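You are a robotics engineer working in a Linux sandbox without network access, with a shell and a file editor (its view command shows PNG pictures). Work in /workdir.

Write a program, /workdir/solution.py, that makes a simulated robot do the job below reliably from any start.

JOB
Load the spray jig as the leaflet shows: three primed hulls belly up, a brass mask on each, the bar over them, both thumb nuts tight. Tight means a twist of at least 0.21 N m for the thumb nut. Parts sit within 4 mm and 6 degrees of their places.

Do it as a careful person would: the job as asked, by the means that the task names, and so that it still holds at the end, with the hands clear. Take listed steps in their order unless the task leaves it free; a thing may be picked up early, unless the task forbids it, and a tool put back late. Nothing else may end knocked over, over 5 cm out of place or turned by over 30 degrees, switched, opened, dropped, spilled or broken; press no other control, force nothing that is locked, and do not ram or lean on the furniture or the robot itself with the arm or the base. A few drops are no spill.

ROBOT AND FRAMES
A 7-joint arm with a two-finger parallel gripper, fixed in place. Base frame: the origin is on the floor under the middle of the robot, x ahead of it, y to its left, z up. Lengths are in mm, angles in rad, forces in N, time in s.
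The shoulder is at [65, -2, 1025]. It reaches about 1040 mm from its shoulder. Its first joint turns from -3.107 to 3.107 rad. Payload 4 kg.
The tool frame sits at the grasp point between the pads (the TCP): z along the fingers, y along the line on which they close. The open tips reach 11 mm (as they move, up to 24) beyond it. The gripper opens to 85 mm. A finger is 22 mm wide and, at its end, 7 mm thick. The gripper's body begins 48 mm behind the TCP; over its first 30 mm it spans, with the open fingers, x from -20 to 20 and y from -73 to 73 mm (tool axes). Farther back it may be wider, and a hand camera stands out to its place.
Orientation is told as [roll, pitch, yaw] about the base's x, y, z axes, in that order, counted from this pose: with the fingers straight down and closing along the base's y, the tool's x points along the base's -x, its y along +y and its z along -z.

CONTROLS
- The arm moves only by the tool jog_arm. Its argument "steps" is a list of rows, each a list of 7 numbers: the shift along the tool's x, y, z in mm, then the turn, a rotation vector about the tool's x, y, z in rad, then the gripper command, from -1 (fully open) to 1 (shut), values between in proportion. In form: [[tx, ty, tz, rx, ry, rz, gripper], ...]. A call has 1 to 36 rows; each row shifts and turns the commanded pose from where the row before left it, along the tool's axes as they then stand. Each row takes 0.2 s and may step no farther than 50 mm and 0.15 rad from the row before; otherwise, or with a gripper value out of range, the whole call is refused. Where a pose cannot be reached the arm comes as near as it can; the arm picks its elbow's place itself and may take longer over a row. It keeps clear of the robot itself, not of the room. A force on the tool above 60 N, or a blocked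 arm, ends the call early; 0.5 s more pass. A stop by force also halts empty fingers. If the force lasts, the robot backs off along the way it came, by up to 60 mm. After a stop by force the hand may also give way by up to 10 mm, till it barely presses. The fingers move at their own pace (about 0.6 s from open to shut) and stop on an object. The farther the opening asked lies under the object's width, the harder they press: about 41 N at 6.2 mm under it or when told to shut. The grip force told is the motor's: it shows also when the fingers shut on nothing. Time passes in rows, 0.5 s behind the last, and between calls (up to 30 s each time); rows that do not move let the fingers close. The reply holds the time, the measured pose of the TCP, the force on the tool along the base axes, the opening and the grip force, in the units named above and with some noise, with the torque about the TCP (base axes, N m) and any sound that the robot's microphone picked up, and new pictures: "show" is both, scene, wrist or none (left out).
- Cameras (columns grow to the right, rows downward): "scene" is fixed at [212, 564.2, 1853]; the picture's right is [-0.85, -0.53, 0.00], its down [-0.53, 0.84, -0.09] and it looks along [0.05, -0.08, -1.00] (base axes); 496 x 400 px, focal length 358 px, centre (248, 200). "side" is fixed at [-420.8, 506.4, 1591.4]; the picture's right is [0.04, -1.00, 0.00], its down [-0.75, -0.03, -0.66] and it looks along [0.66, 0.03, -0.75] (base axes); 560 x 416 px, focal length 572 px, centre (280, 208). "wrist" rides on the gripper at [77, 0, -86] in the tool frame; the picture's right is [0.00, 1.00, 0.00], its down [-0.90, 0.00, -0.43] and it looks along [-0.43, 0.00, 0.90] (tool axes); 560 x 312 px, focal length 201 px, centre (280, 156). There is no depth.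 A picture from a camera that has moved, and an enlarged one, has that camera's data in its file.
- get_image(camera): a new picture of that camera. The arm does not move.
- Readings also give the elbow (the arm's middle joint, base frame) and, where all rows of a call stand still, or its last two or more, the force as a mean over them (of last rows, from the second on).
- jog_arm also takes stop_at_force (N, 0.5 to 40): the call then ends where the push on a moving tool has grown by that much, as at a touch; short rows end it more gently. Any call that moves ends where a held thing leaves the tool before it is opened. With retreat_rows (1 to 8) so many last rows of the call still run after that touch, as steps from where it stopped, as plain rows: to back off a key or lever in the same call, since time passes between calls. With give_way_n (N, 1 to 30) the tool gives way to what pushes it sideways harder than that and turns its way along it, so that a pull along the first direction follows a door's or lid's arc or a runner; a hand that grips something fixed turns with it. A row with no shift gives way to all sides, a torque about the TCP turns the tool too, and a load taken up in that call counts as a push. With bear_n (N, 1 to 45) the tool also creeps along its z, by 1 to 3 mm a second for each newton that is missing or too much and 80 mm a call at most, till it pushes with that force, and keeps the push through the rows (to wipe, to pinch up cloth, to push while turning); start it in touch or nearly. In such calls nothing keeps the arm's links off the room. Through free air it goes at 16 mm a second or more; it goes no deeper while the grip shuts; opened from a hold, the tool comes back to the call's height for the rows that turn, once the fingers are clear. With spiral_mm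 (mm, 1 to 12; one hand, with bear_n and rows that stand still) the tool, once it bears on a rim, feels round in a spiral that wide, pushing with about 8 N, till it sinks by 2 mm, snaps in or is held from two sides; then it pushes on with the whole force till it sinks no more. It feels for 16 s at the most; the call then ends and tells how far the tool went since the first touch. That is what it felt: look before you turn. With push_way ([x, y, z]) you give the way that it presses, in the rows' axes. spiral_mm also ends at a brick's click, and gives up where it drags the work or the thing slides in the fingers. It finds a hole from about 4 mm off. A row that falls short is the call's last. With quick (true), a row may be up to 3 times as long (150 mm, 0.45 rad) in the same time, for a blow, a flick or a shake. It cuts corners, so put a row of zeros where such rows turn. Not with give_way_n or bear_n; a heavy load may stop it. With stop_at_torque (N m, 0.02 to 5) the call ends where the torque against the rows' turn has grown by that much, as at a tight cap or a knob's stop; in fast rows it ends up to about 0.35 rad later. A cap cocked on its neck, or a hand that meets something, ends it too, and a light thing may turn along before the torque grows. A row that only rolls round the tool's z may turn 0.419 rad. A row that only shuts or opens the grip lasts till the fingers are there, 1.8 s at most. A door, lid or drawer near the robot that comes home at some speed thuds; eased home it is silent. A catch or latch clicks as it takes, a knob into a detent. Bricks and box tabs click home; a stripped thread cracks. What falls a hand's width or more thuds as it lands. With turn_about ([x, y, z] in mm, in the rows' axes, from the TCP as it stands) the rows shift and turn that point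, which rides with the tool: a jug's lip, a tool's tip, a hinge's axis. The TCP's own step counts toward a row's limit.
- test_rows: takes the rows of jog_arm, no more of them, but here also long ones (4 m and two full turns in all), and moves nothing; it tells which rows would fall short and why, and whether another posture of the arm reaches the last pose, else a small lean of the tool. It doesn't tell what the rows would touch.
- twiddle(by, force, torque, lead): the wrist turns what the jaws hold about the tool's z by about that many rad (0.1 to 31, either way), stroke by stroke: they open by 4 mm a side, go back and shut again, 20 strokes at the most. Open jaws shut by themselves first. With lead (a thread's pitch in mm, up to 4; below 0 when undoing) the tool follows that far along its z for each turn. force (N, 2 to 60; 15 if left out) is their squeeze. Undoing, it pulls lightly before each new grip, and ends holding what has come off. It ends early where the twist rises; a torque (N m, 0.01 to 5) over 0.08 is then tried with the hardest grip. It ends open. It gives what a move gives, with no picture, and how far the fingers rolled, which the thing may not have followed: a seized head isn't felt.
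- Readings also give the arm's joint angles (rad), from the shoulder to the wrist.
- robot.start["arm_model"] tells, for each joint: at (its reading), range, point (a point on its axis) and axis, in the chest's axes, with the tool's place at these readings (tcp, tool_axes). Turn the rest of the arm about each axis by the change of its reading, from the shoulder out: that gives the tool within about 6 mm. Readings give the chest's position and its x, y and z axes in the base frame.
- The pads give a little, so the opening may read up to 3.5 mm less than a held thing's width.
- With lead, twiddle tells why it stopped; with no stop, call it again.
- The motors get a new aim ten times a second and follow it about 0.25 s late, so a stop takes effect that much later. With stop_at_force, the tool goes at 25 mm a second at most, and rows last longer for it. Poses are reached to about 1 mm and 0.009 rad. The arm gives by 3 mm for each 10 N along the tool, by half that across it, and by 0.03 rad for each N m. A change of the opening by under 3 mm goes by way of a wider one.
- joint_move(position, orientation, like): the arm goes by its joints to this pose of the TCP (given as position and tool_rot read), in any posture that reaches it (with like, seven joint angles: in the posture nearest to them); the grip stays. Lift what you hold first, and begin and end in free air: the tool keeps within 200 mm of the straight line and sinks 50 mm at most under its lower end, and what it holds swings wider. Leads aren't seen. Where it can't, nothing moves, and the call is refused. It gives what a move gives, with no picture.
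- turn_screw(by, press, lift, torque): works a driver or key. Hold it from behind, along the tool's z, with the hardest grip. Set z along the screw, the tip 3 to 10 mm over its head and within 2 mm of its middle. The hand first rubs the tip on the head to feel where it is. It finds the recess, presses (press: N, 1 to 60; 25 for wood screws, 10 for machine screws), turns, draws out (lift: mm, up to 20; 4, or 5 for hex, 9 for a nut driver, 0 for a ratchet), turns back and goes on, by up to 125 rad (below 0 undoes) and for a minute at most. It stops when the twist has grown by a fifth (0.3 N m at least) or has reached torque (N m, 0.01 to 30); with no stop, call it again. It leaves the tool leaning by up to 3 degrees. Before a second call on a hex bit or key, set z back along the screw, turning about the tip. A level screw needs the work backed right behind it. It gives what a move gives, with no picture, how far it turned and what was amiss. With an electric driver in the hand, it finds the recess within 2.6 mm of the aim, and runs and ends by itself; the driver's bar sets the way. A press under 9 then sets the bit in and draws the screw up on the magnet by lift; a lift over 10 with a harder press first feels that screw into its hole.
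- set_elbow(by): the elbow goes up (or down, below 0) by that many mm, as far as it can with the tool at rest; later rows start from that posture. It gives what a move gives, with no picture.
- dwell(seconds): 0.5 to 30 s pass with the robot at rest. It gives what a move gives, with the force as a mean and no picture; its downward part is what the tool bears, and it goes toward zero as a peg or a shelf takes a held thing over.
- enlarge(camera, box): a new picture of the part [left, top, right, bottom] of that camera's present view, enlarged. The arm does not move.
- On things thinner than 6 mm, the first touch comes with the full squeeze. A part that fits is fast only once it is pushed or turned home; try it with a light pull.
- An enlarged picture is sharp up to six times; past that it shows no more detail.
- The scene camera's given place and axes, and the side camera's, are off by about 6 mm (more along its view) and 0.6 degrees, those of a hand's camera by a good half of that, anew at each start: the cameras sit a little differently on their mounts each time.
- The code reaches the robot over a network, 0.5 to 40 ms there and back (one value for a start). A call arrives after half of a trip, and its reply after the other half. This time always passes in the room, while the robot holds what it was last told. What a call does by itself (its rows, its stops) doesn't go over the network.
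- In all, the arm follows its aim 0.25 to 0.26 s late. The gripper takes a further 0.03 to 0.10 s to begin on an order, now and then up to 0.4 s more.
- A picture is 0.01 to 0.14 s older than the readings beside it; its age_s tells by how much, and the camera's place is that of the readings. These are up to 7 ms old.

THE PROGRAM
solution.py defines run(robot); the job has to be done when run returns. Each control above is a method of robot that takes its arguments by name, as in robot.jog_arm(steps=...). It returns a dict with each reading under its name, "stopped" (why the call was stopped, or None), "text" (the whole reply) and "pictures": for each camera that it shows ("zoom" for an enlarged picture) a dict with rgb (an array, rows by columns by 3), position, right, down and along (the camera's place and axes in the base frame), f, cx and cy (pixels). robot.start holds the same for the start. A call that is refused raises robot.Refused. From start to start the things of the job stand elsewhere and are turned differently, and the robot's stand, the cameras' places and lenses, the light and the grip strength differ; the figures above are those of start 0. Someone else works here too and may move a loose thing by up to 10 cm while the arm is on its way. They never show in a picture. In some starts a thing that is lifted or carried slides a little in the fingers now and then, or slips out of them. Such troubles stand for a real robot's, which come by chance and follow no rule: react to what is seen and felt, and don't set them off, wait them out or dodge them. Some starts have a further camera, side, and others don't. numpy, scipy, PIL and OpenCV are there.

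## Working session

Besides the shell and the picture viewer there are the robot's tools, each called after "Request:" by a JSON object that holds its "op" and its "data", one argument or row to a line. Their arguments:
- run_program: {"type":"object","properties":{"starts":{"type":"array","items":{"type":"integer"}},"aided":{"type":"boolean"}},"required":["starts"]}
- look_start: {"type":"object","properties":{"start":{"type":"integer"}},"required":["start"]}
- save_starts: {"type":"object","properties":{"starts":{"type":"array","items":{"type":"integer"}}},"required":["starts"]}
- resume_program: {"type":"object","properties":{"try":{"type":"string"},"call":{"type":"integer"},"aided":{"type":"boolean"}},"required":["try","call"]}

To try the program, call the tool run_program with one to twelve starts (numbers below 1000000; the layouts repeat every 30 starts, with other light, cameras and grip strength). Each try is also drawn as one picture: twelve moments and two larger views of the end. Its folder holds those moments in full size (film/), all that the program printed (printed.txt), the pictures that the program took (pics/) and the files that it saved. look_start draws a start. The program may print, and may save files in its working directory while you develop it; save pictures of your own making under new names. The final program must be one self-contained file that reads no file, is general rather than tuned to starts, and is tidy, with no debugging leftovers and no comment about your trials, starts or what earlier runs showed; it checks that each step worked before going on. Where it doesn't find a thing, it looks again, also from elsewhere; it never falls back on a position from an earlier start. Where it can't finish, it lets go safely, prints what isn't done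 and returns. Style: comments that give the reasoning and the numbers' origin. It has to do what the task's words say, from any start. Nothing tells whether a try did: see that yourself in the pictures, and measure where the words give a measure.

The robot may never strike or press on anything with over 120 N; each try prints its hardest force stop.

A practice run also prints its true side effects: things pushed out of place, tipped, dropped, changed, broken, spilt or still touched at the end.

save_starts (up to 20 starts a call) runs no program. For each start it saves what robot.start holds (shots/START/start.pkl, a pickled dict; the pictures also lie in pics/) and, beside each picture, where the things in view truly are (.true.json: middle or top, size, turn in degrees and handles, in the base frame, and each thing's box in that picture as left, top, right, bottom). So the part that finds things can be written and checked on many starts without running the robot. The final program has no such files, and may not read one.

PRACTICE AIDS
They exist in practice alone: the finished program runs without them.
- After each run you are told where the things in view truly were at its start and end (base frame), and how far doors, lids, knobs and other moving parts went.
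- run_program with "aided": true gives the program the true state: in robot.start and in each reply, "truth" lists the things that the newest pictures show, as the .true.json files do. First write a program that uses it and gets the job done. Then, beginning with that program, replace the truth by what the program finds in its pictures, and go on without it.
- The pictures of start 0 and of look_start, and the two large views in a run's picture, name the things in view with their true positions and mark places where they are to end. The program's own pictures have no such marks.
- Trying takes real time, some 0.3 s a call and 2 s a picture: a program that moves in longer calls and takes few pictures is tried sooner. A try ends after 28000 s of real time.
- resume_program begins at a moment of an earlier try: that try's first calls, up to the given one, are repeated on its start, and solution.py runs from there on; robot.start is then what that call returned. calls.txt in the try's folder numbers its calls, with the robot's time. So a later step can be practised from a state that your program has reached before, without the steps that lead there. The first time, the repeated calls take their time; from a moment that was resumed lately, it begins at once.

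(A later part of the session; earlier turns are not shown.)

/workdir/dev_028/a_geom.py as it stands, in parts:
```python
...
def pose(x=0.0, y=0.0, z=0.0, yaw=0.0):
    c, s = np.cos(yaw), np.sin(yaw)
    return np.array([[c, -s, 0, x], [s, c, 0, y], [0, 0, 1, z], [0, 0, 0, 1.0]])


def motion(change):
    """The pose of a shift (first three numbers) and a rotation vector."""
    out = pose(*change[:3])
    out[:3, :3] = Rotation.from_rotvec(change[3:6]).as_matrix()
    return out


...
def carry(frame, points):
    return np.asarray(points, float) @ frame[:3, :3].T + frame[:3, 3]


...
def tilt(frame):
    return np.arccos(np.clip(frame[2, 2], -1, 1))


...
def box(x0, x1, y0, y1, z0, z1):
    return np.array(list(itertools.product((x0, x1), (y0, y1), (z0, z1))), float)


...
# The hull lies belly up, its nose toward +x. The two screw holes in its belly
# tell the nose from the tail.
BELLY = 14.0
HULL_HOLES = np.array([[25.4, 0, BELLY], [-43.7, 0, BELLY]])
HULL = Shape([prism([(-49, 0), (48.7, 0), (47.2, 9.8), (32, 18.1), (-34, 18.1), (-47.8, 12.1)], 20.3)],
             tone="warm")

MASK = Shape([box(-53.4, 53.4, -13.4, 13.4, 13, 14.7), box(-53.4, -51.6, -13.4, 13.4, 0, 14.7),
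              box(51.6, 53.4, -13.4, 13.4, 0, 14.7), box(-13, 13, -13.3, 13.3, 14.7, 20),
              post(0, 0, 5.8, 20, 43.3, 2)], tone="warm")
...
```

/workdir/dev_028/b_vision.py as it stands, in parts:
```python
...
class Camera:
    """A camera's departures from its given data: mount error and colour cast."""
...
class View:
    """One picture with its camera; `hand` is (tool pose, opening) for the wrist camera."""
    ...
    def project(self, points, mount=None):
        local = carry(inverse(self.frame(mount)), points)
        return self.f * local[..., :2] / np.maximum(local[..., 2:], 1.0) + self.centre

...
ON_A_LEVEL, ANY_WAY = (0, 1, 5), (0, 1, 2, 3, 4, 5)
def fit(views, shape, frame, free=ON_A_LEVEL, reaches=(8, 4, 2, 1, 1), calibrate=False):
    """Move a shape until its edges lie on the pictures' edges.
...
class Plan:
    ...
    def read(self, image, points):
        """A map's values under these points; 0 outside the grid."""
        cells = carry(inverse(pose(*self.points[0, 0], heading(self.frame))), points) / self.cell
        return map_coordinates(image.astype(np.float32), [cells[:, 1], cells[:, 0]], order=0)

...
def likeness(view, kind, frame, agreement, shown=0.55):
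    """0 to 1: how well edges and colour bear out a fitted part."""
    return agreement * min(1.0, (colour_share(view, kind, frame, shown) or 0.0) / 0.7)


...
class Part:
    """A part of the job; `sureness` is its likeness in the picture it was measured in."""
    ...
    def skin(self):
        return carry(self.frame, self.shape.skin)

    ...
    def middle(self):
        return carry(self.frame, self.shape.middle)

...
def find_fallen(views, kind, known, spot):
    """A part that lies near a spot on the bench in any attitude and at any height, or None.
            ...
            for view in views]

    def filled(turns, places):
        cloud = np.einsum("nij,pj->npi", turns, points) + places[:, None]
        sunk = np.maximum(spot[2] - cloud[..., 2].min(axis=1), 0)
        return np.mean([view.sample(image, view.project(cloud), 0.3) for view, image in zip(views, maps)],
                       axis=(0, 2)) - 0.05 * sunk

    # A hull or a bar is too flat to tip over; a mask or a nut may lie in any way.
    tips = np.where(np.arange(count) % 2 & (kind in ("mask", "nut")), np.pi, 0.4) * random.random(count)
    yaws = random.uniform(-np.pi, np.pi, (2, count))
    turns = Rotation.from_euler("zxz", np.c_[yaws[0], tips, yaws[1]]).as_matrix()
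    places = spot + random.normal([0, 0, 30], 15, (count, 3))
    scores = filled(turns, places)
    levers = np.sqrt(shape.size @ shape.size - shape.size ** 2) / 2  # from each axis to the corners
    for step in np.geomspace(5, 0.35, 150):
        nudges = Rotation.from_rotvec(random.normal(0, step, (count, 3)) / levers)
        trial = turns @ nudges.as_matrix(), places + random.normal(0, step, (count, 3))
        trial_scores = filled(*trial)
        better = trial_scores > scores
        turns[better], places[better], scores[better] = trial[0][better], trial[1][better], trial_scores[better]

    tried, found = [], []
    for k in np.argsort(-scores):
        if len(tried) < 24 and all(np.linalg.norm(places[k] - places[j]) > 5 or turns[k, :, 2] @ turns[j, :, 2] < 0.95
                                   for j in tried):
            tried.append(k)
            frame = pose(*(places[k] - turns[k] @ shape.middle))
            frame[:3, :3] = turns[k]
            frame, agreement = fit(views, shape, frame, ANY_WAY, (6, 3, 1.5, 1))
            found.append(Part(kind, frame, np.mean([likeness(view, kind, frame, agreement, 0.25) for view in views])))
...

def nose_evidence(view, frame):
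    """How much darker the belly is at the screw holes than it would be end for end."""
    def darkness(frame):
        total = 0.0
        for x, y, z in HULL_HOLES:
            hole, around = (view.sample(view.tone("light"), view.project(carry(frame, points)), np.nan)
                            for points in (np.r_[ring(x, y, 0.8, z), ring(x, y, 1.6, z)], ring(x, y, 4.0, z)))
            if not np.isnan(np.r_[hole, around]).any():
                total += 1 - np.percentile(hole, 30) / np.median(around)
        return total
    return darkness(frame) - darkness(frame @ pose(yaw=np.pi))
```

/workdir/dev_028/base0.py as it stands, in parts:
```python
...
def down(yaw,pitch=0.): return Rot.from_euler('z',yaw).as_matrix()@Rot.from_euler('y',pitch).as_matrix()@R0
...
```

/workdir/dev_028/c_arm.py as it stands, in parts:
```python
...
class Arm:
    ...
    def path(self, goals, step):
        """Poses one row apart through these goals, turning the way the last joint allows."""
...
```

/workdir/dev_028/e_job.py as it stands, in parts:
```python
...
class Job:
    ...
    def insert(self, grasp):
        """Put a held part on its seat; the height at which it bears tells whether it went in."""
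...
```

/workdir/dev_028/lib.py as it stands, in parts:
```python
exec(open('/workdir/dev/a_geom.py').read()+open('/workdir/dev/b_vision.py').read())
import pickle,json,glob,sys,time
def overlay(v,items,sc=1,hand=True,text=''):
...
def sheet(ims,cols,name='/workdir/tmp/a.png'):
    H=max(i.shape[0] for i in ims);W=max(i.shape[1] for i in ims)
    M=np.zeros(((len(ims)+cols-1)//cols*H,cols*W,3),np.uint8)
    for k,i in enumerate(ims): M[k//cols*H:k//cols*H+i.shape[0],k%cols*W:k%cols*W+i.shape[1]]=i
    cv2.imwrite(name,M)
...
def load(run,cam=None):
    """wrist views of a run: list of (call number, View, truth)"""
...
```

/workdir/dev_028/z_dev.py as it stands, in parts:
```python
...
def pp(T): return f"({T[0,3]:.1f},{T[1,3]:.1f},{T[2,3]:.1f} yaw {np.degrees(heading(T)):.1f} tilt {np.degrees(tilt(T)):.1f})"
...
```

```bash
cd /workdir && for s in 20 10 13 25; do echo == $s; grep "DROP\|search\|False$\|TROUBLE" runs/029_start$s/dbg.txt | grep -v dropped | sed 's/np.float64//' | cut -c1-150 | head -24; done
```

```text
== 20
[40] TROUBLE stopped in row 7: the held thing left the tool; the commande 0.1 (14.9,113.1,100.1 yaw -56.0 tilt 179.7)
[58] search hull 3 [-60.  67.   0.] ('(10.8,222.1,0.6 yaw -86.7 tilt 0.6)', (0.87), '(-0.8 0.9 -0.7 yaw -0 tilt 0)')
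[72] DROP hull (1.1,-65.8,55.9 yaw -0.1 tilt 0.2)
[90] search hull 3 [-1. -0.  0.] ('(-0.1,-65.0,12.2 yaw -179.9 tilt 6.6)', (0.68), '(-0.6 -0.4 -0.4 yaw 0 tilt 0)')
[90] plan hull D496 lean 0.1/0.0 cost 3.8 False
[94] plan hull D497 lean 0.1/0.0 cost 3.8 False
[205] DROP mask (4.2,42.6,75.0 yaw 173.2 tilt 0.4)
[223] search mask 3 [ 1. -3.  0.] ('(0.3,43.0,13.8 yaw 0.3 tilt 19.5)', (0.72), '(0.4 1.0 1.4 yaw 1 tilt 16)')
[223] plan mask D488 lean 0.3/0.0 cost 1.8 False
[248] TROUBLE stopped in row 9: the held thing left the tool; the commande 0.2 (-58.5,220.8,111.0 yaw 46.6 tilt 179.9)
[266] search mask 3 [-0. -2.  0.] ('(-63.2,222.3,-0.5 yaw 127.0 tilt 1.2)', (0.84), '(1.0 -0.2 -0.3 yaw 0 tilt 0)')
[302] TROUBLE stopped in row 8: the held thing left the tool; the commande 0.0 (-120.0,-238.4,108.8 yaw 1.0 tilt 179.8)
[320] search mask 3 [-1.  1.  0.] ('(-117.6,-236.3,-0.3 yaw 103.7 tilt 1.0)', (0.9), '(0.0 -0.2 -0.5 yaw 0 tilt 0)')
[328] TROUBLE the fingers shut to 0 mm, which is not the mask 0.2 (-117.5,-236.0,46.3 yaw 9.2 tilt 179.6)
[373] DROP mask (-20.3,-105.8,74.6 yaw 16.1 tilt 0.3)
[391] search mask 3 [-29. -13.   0.] ('(-47.7,-112.2,32.0 yaw 12.2 tilt 109.0)', (0.81), '(-0.1 0.9 0.7 yaw -0 tilt 109)')
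[391] plan mask D461 lean 0.0/0.0 cost 33.1 False
[422] search mask 3 [0. 0. 0.] ('(-109.0,-159.5,15.0 yaw 156.4 tilt 90.2)', (0.77), '(-0.6 -2.0 0.6 yaw -0 tilt 90)')
[422] plan mask D422 lean 0.5/1.0 cost -4.0 False
[453] search mask 3 [0. 0. 0.] ('(-101.0,-241.1,-0.4 yaw 162.3 tilt 0.3)', (0.87), '(-0.2 -0.1 -0.3 yaw -0 tilt 0)')
[492] DROP bar (0.3,0.1,67.8 yaw -90.0 tilt 0.3)
[510] search bar 3 [-0. -0.  0.] None
[522] search bar 3 [0. 0. 0.] None
[582] search bar 3 [-194.  181.    0.] ('(2.6,1.5,40.6 yaw -90.1 tilt 32.2)', (0.68), '(1.4 -3.8 -5.9 yaw 0 tilt 0)')
== 10
[43] DROP hull (-0.1,-66.6,46.3 yaw -0.0 tilt 0.2)
[61] search hull 3 [-1. -2.  0.] ('(-13.1,-66.9,17.2 yaw 163.1 tilt 4.1)', (0.76), '(0.2 -0.4 -0.3 yaw -0 tilt 0)')
[61] plan hull D475 lean 0.1/0.0 cost 0.8 False
[65] plan hull D476 lean 0.1/0.0 cost 0.9 False
[113] TROUBLE the fingers shut to 0 mm, which is not the hull 0.1 (-69.1,225.6,25.2 yaw -74.9 tilt 179.6)
[187] DROP mask (0.5,41.3,76.3 yaw 173.1 tilt 0.3)
[205] search mask 3 [ 8. -5.  0.] ('(2.2,10.7,24.8 yaw 2.2 tilt 71.3)', (0.82), '(-0.7 1.0 0.5 yaw -0 tilt 72)')
[205] plan mask D497 lean 0.3/0.9 cost 2.5 False
[236] search mask 3 [0. 0. 0.] ('(40.7,181.1,-0.6 yaw 161.3 tilt 0.3)', (0.86), '(1.0 -0.7 -0.1 yaw -0 tilt 0)')
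[249] DROP mask (-0.5,65.0,73.5 yaw 179.8 tilt 0.3)
[267] search mask 3 [0. 0. 0.] ('(0.8,66.3,12.7 yaw 179.9 tilt 1.0)', (0.69), '(0.0 0.0 -0.5 yaw 0 tilt 0)')
[267] plan mask D508 lean 0.0/0.0 cost 1.9 False
[371] DROP bar (-48.1,-4.4,75.2 yaw 88.5 tilt 0.1)
[389] search bar 3 [-20. -18.   0.] ('(-94.5,-5.3,-0.0 yaw 85.9 tilt 0.3)', (1.0), '(0.3 1.0 -0.1 yaw 0 tilt 180)')
[396] TROUBLE the fingers met something beside the bar 41.7 (-94.8,-6.6,27.9 yaw 85.8 tilt 179.8)
[409] TROUBLE the fingers met something beside the bar 41.9 (-92.9,-5.4,28.2 yaw -94.4 tilt 179.8)
[454] DROP nut (-0.7,-115.6,65.6 yaw 90.1 tilt 0.1)
[472] search nut 3 [ 2. -1.  0.] ('(0.4,-116.0,51.1 yaw 174.0 tilt 0.2)', (0.96), '(0.2 -0.2 -0.2 yaw -15 tilt 0)')
[487] DROP nut (-0.0,-115.7,65.4 yaw -59.8 tilt 0.1)
[505] search nut 3 [3. 1. 0.] ('(0.4,-116.1,50.7 yaw 161.9 tilt 0.3)', (0.96), '(0.3 -0.2 0.2 yaw 114 tilt 0)')
== 13
[42] DROP hull (3.2,-40.1,75.1 yaw -7.3 tilt 0.3)
[60] search hull 3 [-9. 26.  0.] ('(20.6,-9.4,15.7 yaw -161.9 tilt 12.6)', (0.71), '(0.4 -0.6 -0.8 yaw -0 tilt 9)')
[60] plan hull D558 lean 0.2/0.0 cost 2.7 False
[64] plan hull D559 lean 0.2/0.0 cost 2.6 False
[134] plan hull D804 lean 0.4/0.4 cost 6.3 False
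[188] DROP mask (11.9,-32.3,75.7 yaw 153.6 tilt 0.1)
[206] search mask 3 [16. 20.  0.] ('(41.4,-33.9,14.6 yaw 139.7 tilt 15.5)', (0.72), '(-0.1 -0.5 -0.5 yaw -1 tilt 15)')
[206] plan mask D579 lean 0.3/0.0 cost 0.2 False
[234] DROP mask (-24.4,9.5,74.4 yaw 157.4 tilt 0.2)
[252] search mask 3 [ -4. -21.   0.] ('(-43.2,-3.8,15.4 yaw 168.8 tilt 16.6)', (0.73), '(0.6 -0.2 0.1 yaw 1 tilt 16)')
[252] plan mask D495 lean 0.3/0.0 cost 0.2 False
[357] DROP bar (-20.8,-4.3,75.2 yaw 87.4 tilt 0.1)
[375] search bar 3 [-1. -2.  0.] ('(-31.5,-4.7,29.5 yaw 88.1 tilt 0.8)', (1.0), '(0.5 0.5 0.5 yaw -0 tilt 0)')
[375] plan bar D506 lean 0.0/0.0 cost 3.8 False
[428] DROP nut (-8.8,-157.4,75.4 yaw 57.4 tilt 0.0)
[446] search nut 3 [ 6. -4.  0.] ('(-8.7,-165.1,0.8 yaw 65.2 tilt 1.9)', (0.9), '(1.1 -0.1 -0.7 yaw -109 tilt 0)')
[459] DROP nut (-3.8,-137.4,74.8 yaw 96.4 tilt 0.1)
[477] search nut 3 [  89. -130.    0.] ('(-35.1,-297.1,-4.4 yaw 41.6 tilt 15.3)', (0.74), '(0.3 0.9 4.9 yaw -171 tilt 180)')
[477] plan nut D573 lean 0.2/0.1 cost 1.1 False
[506] TROUBLE the nut does not lie in the fingers as it should 27.6 (1.0,-119.3,94.0 yaw 117.2 tilt 179.8)
[553] TROUBLE the nut does not catch on its stud 27.1 (6.3,-108.4,73.3 yaw -138.4 tilt 156.0)
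[597] TROUBLE the nut does not catch on its stud 27.7 (0.8,-115.0,74.8 yaw -139.7 tilt 179.8)
[636] TROUBLE the nut does not lie in the fingers as it should 27.2 (0.5,-117.9,94.9 yaw 116.8 tilt 179.7)
[682] TROUBLE the nut does not catch on its stud 26.9 (1.4,-116.2,86.2 yaw -114.7 tilt 161.6)
== 25
[37] DROP hull (-14.7,-21.7,76.9 yaw 6.7 tilt 0.2)
[55] search hull 3 [ 9. -9.  0.] ('(-11.8,-40.4,15.8 yaw 169.7 tilt 5.0)', (0.74), '(1.3 1.0 -0.9 yaw -1 tilt 7)')
[55] plan hull D543 lean 0.1/0.0 cost 2.7 False
[59] plan hull D544 lean 0.1/0.0 cost 2.7 False
[126] plan hull D809 lean 0.3/0.3 cost 3.8 False
[130] plan hull D808 lean 0.3/0.3 cost 3.8 False
[185] TROUBLE stopped in row 7: the held thing left the tool; the commande 0.1 (-3.2,-129.5,121.5 yaw 35.5 tilt 179.8)
[203] search mask 3 [ 65. -67.   0.] ('(-6.8,-231.9,0.2 yaw -87.3 tilt 4.6)', (0.74), '(0.3 -1.9 -0.9 yaw 0 tilt 0)')
[216] DROP mask (-3.4,64.0,74.4 yaw 0.6 tilt 0.3)
[234] search mask 3 [0. 1. 0.] ('(-1.3,67.3,12.4 yaw -179.3 tilt 1.4)', (0.67), '(1.0 0.5 -0.0 yaw -1 tilt 0)')
[234] plan mask D588 lean 0.0/0.0 cost 1.9 False
[262] DROP mask (29.9,-76.6,75.3 yaw 136.1 tilt 0.2)
[280] search mask 3 [4. 3. 0.] ('(38.7,-78.9,13.9 yaw -11.4 tilt 15.0)', (0.71), '(-1.3 0.4 0.9 yaw -1 tilt 16)')
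[280] plan mask D585 lean 0.3/0.0 cost 0.6 False
[384] DROP bar (-38.1,-22.5,75.0 yaw 89.3 tilt 0.4)
[402] search bar 3 [-28. -35.   0.] ('(-100.3,-34.1,-0.6 yaw 94.1 tilt 0.7)', (1.0), '(0.1 1.3 0.6 yaw -0 tilt 180)')
[442] DROP nut (-82.4,-211.7,74.8 yaw 72.1 tilt 0.1)
[460] search nut 3 [-47. -24.   0.] ('(-138.2,-195.8,-4.1 yaw -33.1 tilt 18.3)', (0.72), '(-0.8 -0.8 4.4 yaw 174 tilt 180)')
[460] plan nut D401 lean 0.3/0.0 cost 1.2 False
[489] DROP nut (-0.1,-115.7,65.1 yaw 90.4 tilt 0.2)
[507] search nut 3 [ 46. -35.   0.] ('(15.2,-170.6,7.8 yaw -154.0 tilt 51.7)', (0.96), '(0.8 0.1 0.4 yaw 133 tilt 49)')
[507] plan nut D554 lean 0.1/0.8 cost -3.4 False
[540] search nut 3 [2. 2. 0.] ('(42.2,-179.5,0.9 yaw 23.6 tilt 4.1)', (0.85), '(-0.8 0.4 -0.9 yaw -28 tilt 0)')
```

```bash
cd /workdir && cat tmp/v.py; ls tmp/*.py | tr '\n' ' '; python3 - <<'E'
import pickle
for r in ('029_start16','029_start17','029_start13'):
    print(r,[(h[0],h[1],h[2]) for h in pickle.load(open(f'runs/{r}/held.pkl','rb'))])
s=pickle.load(open('shots/0/start.pkl','rb')); print(s['arm_model']['range'])
E
grep -ln "held.pkl" tmp/*.py
```

```text
import sys; sys.path.insert(0,'dev')
from lib import *
L=load(sys.argv[1]); want=list(map(int,sys.argv[3:]))
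print([l[0] for l in L])
sheet([overlay(v,[],1.0,False,str(n)) for n,v,t in L if n in want],int(sys.argv[2]))
tmp/c.py tmp/col.py tmp/d_plan_pull.py tmp/dev_sol.py tmp/f.py tmp/grid.py tmp/j1.py tmp/j2.py tmp/j3.py tmp/leaf.py tmp/leaf2.py tmp/leaf3.py tmp/lg.py tmp/mont.py tmp/ov.py tmp/p19.py tmp/pl.py tmp/post.py tmp/reach.py tmp/sj.py tmp/t1.py tmp/tab.py tmp/tr.py tmp/v.py tmp/x1.py 029_start16 [(55, 3, 'hull')]
029_start17 [(56, 3, 'hull'), (247, 3, 'hull')]
029_start13 [(60, 3, 'hull'), (206, 3, 'mask'), (252, 3, 'mask'), (375, 3, 'bar'), (446, 3, 'nut'), (477, 3, 'nut')]
[[-3.05433, 3.05433], [-2.19911, 2.19911], [-3.05433, 3.05433], [0.03491, 2.53073], [-3.05433, 3.05433], [-2.04204, 2.04204], [-3.05433, 3.05433]]
tmp/dev_sol.py
```

```bash
cd /workdir && cat > tmp/ff.py <<'E'
import sys; sys.path.insert(0,'dev')
from lib import *
def cases(runs):
    for run in runs:
        try: H=pickle.load(open(f'runs/{run}/held.pkl','rb'))
        except FileNotFoundError: continue
        if not H: continue
        cam=Camera(); L=load(run,cam)
        for h in H:
            if len(h)<6: continue
            n,cnt,kind,spot,mount,known=h
            if cnt<2: continue
            vs=[l for l in L if l[0]<=n][-cnt:]
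            cam.mount=mount
            yield run,n,kind,spot,[Part(k,f) for k,f in known],[v for _,v,_ in vs],vs[-1][2]
if __name__=='__main__':
    ims=[]
    for run,n,kind,spot,known,views,tr in cases(['029_start16','029_start17','029_start13']):
        if (run,n) in (('029_start16',55),('029_start17',56),('029_start13',477)):
            ims+=[overlay(v,[],0.8,False,f'{run} {n}') for v in views]
    sheet(ims,3)
E
timeout 300 python3 tmp/ff.py
```

```text
(no output)
```

View /workdir/tmp/a.png

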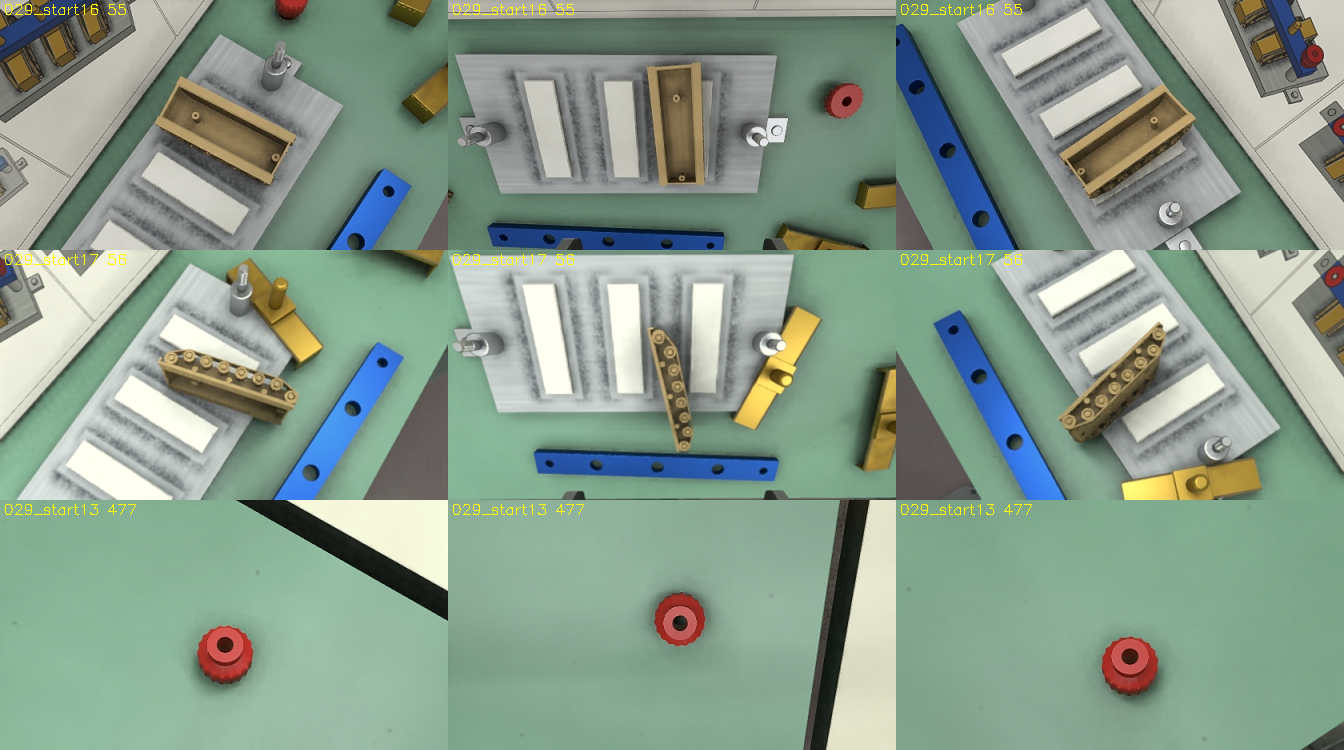

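```bash
cd /workdir && cat > tmp/ft.py <<'E'
import sys; sys.path.insert(0,'tmp')
from ff import *
import os
if not os.path.exists('tmp/cases.pkl'):
    runs=sorted(os.path.basename(d) for d in glob.glob('runs/02[2-9]_*')+glob.glob('runs/03*'))
    out=[]
    for run,n,kind,spot,known,views,tr in cases(runs):
        if not tr: continue
        vs=[]
        for v in views:
            vs.append((dict(rgb=np.round(v.rgb/v.camera.gains).astype(np.uint8),position=v.given[:3,3],right=v.given[:3,0],down=v.given[:3,1],along=v.given[:3,2],f=v.f,cx=v.centre[0]+.5,cy=v.centre[1]+.5),v.hand))
        out.append((run,n,kind,spot,[(p.kind,p.frame) for p in known],vs,views[0].camera.mount.copy(),views[0].camera.gains,tr))
    pickle.dump(out,open('tmp/cases.pkl','wb'))
C=pickle.load(open('tmp/cases.pkl','rb'))
def case(k):
    run,n,kind,spot,known,vs,mount,gains,tr=C[k]; cam=Camera(); cam.mount=mount; cam.gains=gains
    return run,n,kind,spot,[Part(a,f) for a,f in known],[View(p,cam,h) for p,h in vs],tr
if __name__=='__main__':
    print(len(C)); print(C[0][-1][0])
    for k,c in enumerate(C):
        ts=[t for t in c[-1] if t['name'].endswith(c[2])]
        t=min(ts,key=lambda t:np.linalg.norm(np.array(t['centre'][:2])-c[3][:2])) if ts else {}
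        print(k,c[0][:3]+c[0][9:],c[1],c[2],t.get('tilt'),end=' | ')
E
timeout 550 python3 tmp/ft.py
```

```text
114
{'name': 'primed hull', 'centre': [319.0, 572.0, 766.0], 'size': [100.0, 41.0, 18.0], 'yaw': 92.0, 'tilt': 0, 'foot_top_z': [757.0, 775.0]}
0 02319 69 hull 0 | 1 02319 104 hull 0 | 2 02319 139 hull 0 | 3 02319 174 hull 0 | 4 02319 205 hull 0 | 5 02319 236 hull 0 | 6 02319 267 hull 0 | 7 02319 298 hull 0 | 8 02319 329 hull 0 | 9 02319 360 hull 0 | 10 02319 391 hull 0 | 11 02319 422 hull 0 | 12 02319 453 hull 0 | 13 0232 67 hull 0 | 14 0232 98 hull 0 | 15 0232 202 mask 90 | 16 0232 235 mask 0 | 17 0232 263 mask 0 | 18 0232 318 mask 0 | 19 0232 414 bar 9 | 20 0232 445 bar 0 | 21 0232 514 nut 0 | 22 0232 545 nut 180 | 23 0232 585 nut 90 | 24 0232 616 nut 0 | 25 02325 55 hull 0 | 26 02325 189 mask 10 | 27 02325 216 mask 0 | 28 02325 274 mask 109 | 29 02325 305 mask 0 | 30 02325 333 mask 0 | 31 02325 361 mask 0 | 32 02325 414 mask 0 | 33 02325 444 mask 0 | 34 02325 500 bar 180 | 35 02327 55 hull 9 | 36 02327 86 hull 0 | 37 02327 117 hull 0 | 38 02327 148 hull 0 | 39 02327 179 hull 0 | 40 02327 210 hull 0 | 41 02327 241 hull 0 | 42 02327 272 hull 0 | 43 02327 303 hull 0 | 44 02327 334 hull 0 | 45 02327 365 hull 0 | 46 02327 396 hull 0 | 47 02327 427 hull 0 | 48 02327 462 hull 0 | 49 02328 60 hull 3 | 50 02328 95 hull 0 | 51 02328 126 hull 0 | 52 02328 272 mask 0 | 53 02328 304 mask 0 | 54 02328 335 mask 0 | 55 02328 366 mask 0 | 56 02328 397 mask 0 | 57 02328 428 mask 0 | 58 02328 459 mask 0 | 59 02328 490 mask 0 | 60 02328 521 mask 0 | 61 02328 552 mask 0 | 62 02328 583 mask 0 | 63 02328 610 mask 0 | 64 02328 641 mask 0 | 65 02328 672 mask 0 | 66 02329 86 hull 5 | 67 02329 121 hull 0 | 68 02329 152 hull 0 | 69 02329 252 mask 85 | 70 02329 283 mask 64 | 71 02329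 314 mask 0 | 72 02329 334 mask 0 | 73 02329 455 mask 112 | 74 02814 313 nut 0 | 75 02823 78 hull 8 | 76 02827 169 mask 0 | 77 02827 222 mask 90 | 78 02827 253 mask 0 | 79 02910 61 hull 0 | 80 02910 205 mask 72 | 81 02910 236 mask 0 | 82 02910 267 mask 0 | 83 02910 389 bar 180 | 84 02910 472 nut 0 | 85 02910 505 nut 0 | 86 02913 60 hull 9 | 87 02913 206 mask 15 | 88 02913 252 mask 16 | 89 02913 375 bar 0 | 90 02913 446 nut 0 | 91 02913 477 nut 180 | 92 02916 55 hull 172 | 93 02917 56 hull 90 | 94 02917 247 hull 0 | 95 02920 58 hull 0 | 96 02920 90 hull 0 | 97 02920 223 mask 16 | 98 02920 266 mask 0 | 99 02920 320 mask 0 | 100 02920 391 mask 109 | 101 02920 422 mask 90 | 102 02920 453 mask 0 | 103 02920 510 bar 0 | 104 02920 522 bar 0 | 105 02920 582 bar 0 | 106 02925 55 hull 7 | 107 02925 203 mask 0 | 108 02925 234 mask 0 | 109 02925 280 mask 16 | 110 02925 402 bar 180 | 111 02925 460 nut 180 | 112 02925 507 nut 49 | 113 02925 540 nut 0 | 
```

```bash
cd /workdir && cat > tmp/hi.py <<'E'
import sys; sys.path.insert(0,'tmp')
from ft import *
run,n,kind,spot,known,views,tr=case(92)
t=min([t for t in tr if 'hull' in t['name']],key=lambda t:np.linalg.norm(np.array(t['centre'][:2])-spot[:2])); print(t)
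best=[]
for yaw in (0,np.pi):
    F=pose(*t['centre'],np.radians(t['yaw'])+yaw)@motion([0,0,0,np.pi,0,0])@pose(z=-9)
    F,a=fit(views,HULL,F,ANY_WAY,(6,3,1.5,1)); print(pp(F),a); best.append((a,yaw,F))
F=max(best)[2]
ims=[]
for v in views:
    x,y=np.meshgrid(np.arange(-58,58,.2),np.arange(-28,28,.2))
    px=v.project(carry(F,np.stack([x,y,0*x],-1))).astype(np.float32)
    im=cv2.remap(np.clip(v.rgb[...,::-1],0,255).astype(np.uint8),px[...,0],px[...,1],cv2.INTER_CUBIC)
    g=im.mean(2); print('y',[(round(-28+k*.2,1),int(g[k,200:380].mean())) for k in list(range(50,95,5))+list(range(190,235,5))])
    print('x',[(round(-58+k*.2,1),int(g[100:120,k].mean())) for k in list(range(35,80,5))+list(range(500,545,5))])
    ims.append(im)
sheet(ims,2)
E
timeout 300 python3 tmp/hi.py
```

```text
{'name': 'primed hull', 'centre': [463.0, 363.0, 764.0], 'size': [100.0, 41.0, 18.0], 'yaw': 49.0, 'tilt': 172, 'foot_top_z': [752.0, 775.0]}
(462.0,365.0,774.1 yaw 49.1 tilt 170.3) 0.8198874296435272
(461.7,364.8,774.1 yaw -130.9 tilt 170.1) 0.8105065666041276
y [(-18.0, 150), (-17.0, 150), (-16.0, 149), (-15.0, 150), (-14.0, 137), (-13.0, 120), (-12.0, 95), (-11.0, 101), (-10.0, 106), (10.0, 35), (11.0, 42), (12.0, 39), (13.0, 114), (14.0, 137), (15.0, 151), (16.0, 150), (17.0, 150), (18.0, 151)]
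x [(-51.0, 121), (-50.0, 116), (-49.0, 106), (-48.0, 152), (-47.0, 79), (-46.0, 34), (-45.0, 40), (-44.0, 38), (-43.0, 41), (42.0, 75), (43.0, 74), (44.0, 76), (45.0, 71), (46.0, 128), (47.0, 147), (48.0, 123), (49.0, 86), (50.0, 90)]
y [(-18.0, 137), (-17.0, 137), (-16.0, 137), (-15.0, 137), (-14.0, 128), (-13.0, 110), (-12.0, 47), (-11.0, 50), (-10.0, 66), (10.0, 84), (11.0, 83), (12.0, 80), (13.0, 75), (14.0, 127), (15.0, 139), (16.0, 137), (17.0, 137), (18.0, 137)]
x [(-51.0, 129), (-50.0, 126), (-49.0, 120), (-48.0, 123), (-47.0, 138), (-46.0, 45), (-45.0, 33), (-44.0, 31), (-43.0, 29), (42.0, 72), (43.0, 74), (44.0, 77), (45.0, 67), (46.0, 69), (47.0, 137), (48.0, 154), (49.0, 55), (50.0, 81)]
y [(-18.0, 155), (-17.0, 155), (-16.0, 155), (-15.0, 155), (-14.0, 158), (-13.0, 142), (-12.0, 95), (-11.0, 55), (-10.0, 58), (10.0, 114), (11.0, 113), (12.0, 110), (13.0, 109), (14.0, 110), (15.0, 135), (16.0, 157), (17.0, 153), (18.0, 153)]
x [(-51.0, 111), (-50.0, 103), (-49.0, 71), (-48.0, 169), (-47.0, 77), (-46.0, 34), (-45.0, 37), (-44.0, 36), (-43.0, 38), (42.0, 66), (43.0, 72), (44.0, 76), (45.0, 73), (46.0, 129), (47.0, 159), (48.0, 135), (49.0, 94), (50.0, 98)]
```

View /workdir/tmp/a.png

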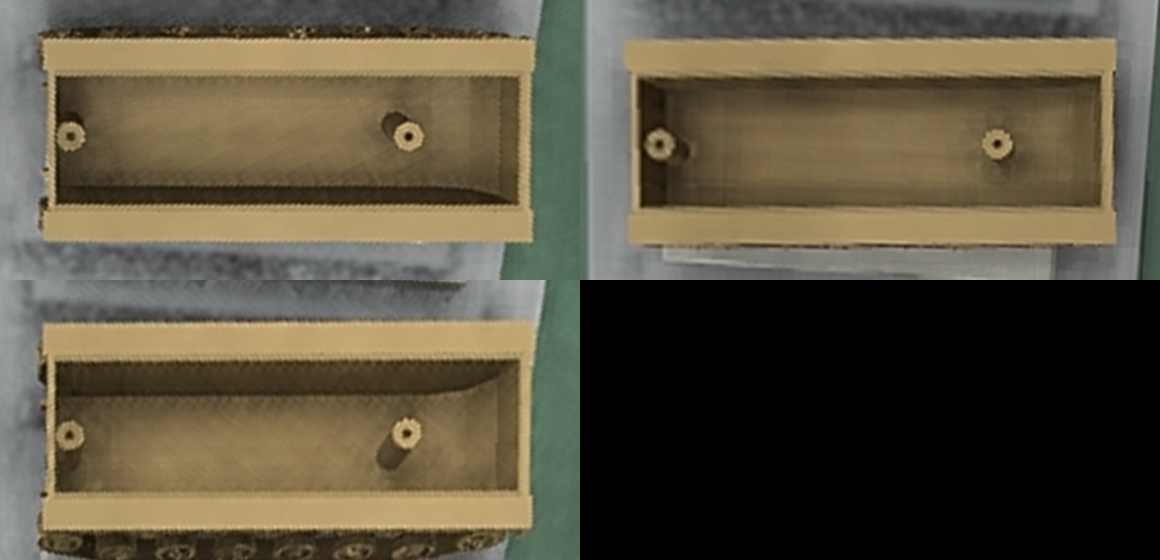

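```bash
cd /workdir && cat > tmp/fe.py <<'E'
import sys; sys.path.insert(0,'tmp')
from ft import *
sel=[0,13,15,16,19,20,22,23,25,26,27,28,29,34,35,36,49,52,66,69,70,71,72,73]+list(range(74,114))
part=int(sys.argv[1]); sel=sel[part::2] if len(sys.argv)<3 else list(map(int,sys.argv[2:]))
for k in sel:
    run,n,kind,spot,known,views,tr=case(k); t0=time.time()
    p=find_fallen(views,kind,known,spot)
    if p is None: print(k,kind,'NONE',flush=True); continue
    t=min([t for t in tr if t['name'].endswith(kind)],key=lambda t:np.linalg.norm(np.array(t['centre'])-p.middle()))
    e=np.linalg.norm(np.array(t['centre'])-p.middle()); tl=np.degrees(tilt(p.frame)); dt=abs(tl-t['tilt'])
    if kind=='bar': dt=min(dt,abs(180-tl-t['tilt']))
    print(k,kind,f"s{p.sureness:.2f} e{e:.1f} t{tl:.0f}/{t['tilt']}", '**' if e>3 or dt>8 else '',f'{time.time()-t0:.0f}s',flush=True)
E
python3 - <<'E'
s=open('dev/a_geom.py').read()
old='''# tell the nose from the tail.
'''
new='''# tell the nose from the tail; the rim of its hollow shows when it lies belly down.
'''
assert old in s; s=s.replace(old,new)
old='''             tone="warm")

MASK'''
new='''             tone="warm", marks=[(box(-46.6, 46.2, -13.2, 13.2, 0, 0), "light", -1)])

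MASK'''
assert old in s; s=s.replace(old,new)
open('dev/a_geom.py','w').write(s)
s=open('dev/b_vision.py').read()
old=s[s.index("    # A hull or a bar is too flat to tip over"):s.index("    yaws = random.uniform(-np.pi, np.pi, (2, count))")]
new='''    tips = np.resize([0.4, np.pi], count) * random.random(count)  # half begin nearly upright
'''
s=s.replace(old,new)
old=s[s.index("    tried, found = [], []"):s.index("def nose_evidence")]
new='''    def fitted(turn, place):
        frame = pose(*(place - turn @ shape.middle))
        frame[:3, :3] = turn
        frame, agreement = fit(views, shape, frame, ANY_WAY, (6, 3, 1.5, 1))
        part = Part(kind, frame, np.mean([likeness(view, kind, frame, agreement, 0.25) for view in views]))
        # It can't lie inside the bench, nor be a part that is already known.
        if part.skin()[:, 2].min() < spot[2] - 3.5 or any(
                other.shape.tone == shape.tone and np.linalg.norm(part.middle() - other.middle()) < 8
                for other in known):
            part.sureness = 0.0
        return part

    tried = []
    for k in np.argsort(-scores):
        if len(tried) < 24 and all(np.linalg.norm(places[k] - places[j]) > 5 or turns[k, :, 2] @ turns[j, :, 2] < 0.95
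                                   for j in tried):
            tried.append(k)
    found = sorted((fitted(turns[k], places[k]) for k in tried), key=lambda part: -part.sureness)
    # Colour alone hardly tells top from bottom, so the best are also tried rolled about their length.
    rolls = Rotation.from_rotvec(np.outer([0.5, 1, 1.5], [np.pi, 0, 0])).as_matrix()
    found += [fitted(part.frame[:3, :3] @ roll, part.middle()) for part in found[:3] for roll in rolls]
    best = max(found, key=lambda part: part.sureness)
    return best if best.sureness > 0.5 else None


'''
s=s.replace(old,new)
open('dev/b_vision.py','w').write(s)
E
export OMP_NUM_THREADS=1; (timeout 560 python3 tmp/fe.py 0 > tmp/p0.txt 2>&1 &) ; timeout 560 python3 tmp/fe.py 1 > tmp/p1.txt 2>&1; sleep 12; cat tmp/p0.txt tmp/p1.txt | sort -n | tr '\n' '|'
```

```text
0 hull s0.79 e1.1 t5/0  17s|13 hull s0.75 e1.1 t3/0  17s|15 mask s0.72 e2.0 t90/90  23s|16 mask s0.87 e0.7 t1/0  22s|19 bar s0.94 e0.7 t9/9  12s|20 bar s0.99 e0.6 t1/0  12s|22 nut s0.96 e1.1 t180/180  17s|23 nut s0.89 e0.7 t89/90  18s|25 hull s0.75 e1.1 t1/0  18s|26 mask s0.66 e1.2 t14/10  21s|27 mask s0.70 e1.1 t2/0  22s|28 mask s0.92 e1.5 t110/109  21s|29 mask s0.79 e1.1 t1/0  22s|34 bar s1.00 e1.2 t0/180  12s|35 hull s0.85 e0.6 t11/9  17s|36 hull s0.84 e0.7 t4/0  18s|49 hull s0.80 e0.6 t3/3  14s|52 mask s0.65 e0.6 t1/0  19s|66 hull s0.82 e1.1 t5/5  14s|69 mask s0.89 e2.1 t85/85  17s|70 mask s0.86 e0.5 t64/64  17s|71 mask s0.75 e0.9 t3/0  18s|72 mask s0.70 e1.1 t2/0  15s|73 mask s0.93 e0.9 t112/112  15s|74 nut s0.90 e1.1 t3/0  10s|75 hull s0.72 e0.9 t10/8  10s|76 mask s0.88 e0.5 t1/0  13s|77 mask s0.75 e2.7 t92/90  12s|78 mask s0.80 e0.8 t1/0  13s|79 hull s0.76 e0.6 t4/0  10s|80 mask s0.82 e1.3 t71/72  13s|81 mask s0.86 e1.2 t0/0  13s|82 mask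 s0.69 e0.5 t1/0  15s|83 bar s1.00 e1.1 t0/180  8s|84 nut s0.96 e0.3 t0/0  11s|85 nut s0.96 e0.4 t0/0  11s|86 hull s0.71 e1.1 t13/9  11s|87 mask s0.72 e0.7 t15/15  14s|88 mask s0.73 e0.7 t17/16  16s|89 bar s1.00 e0.9 t1/0  8s|90 nut s0.90 e1.3 t2/0  10s|91 nut s0.92 e1.2 t180/180  12s|92 hull s0.87 e1.0 t172/172  11s|93 hull s0.68 e1.5 t91/90  10s|94 hull s0.86 e0.8 t2/0  10s|95 hull s0.86 e1.3 t0/0  10s|96 hull s0.70 e0.5 t6/0  10s|97 mask s0.72 e1.8 t20/16  13s|98 mask s0.84 e1.1 t1/0  16s|99 mask s0.90 e0.5 t1/0  13s|100 mask s0.81 e1.1 t109/109  15s|101 mask s0.77 e2.2 t90/90  16s|102 mask s0.87 e0.4 t0/0  17s|103 bar s0.92 e0.6 t1/0  9s|104 bar s0.94 e0.6 t1/0  8s|105 bar s0.93 e0.5 t2/0  9s|106 hull s0.80 e1.9 t10/7  13s|107 mask s0.74 e2.2 t5/0  17s|108 mask s0.67 e1.1 t1/0  16s|109 mask s0.71 e1.6 t15/16  15s|110 bar s1.00 e1.4 t1/180  9s|111 nut s0.92 e1.5 t180/180  12s|113 nut s0.85 e1.3 t4/0  12s|
```

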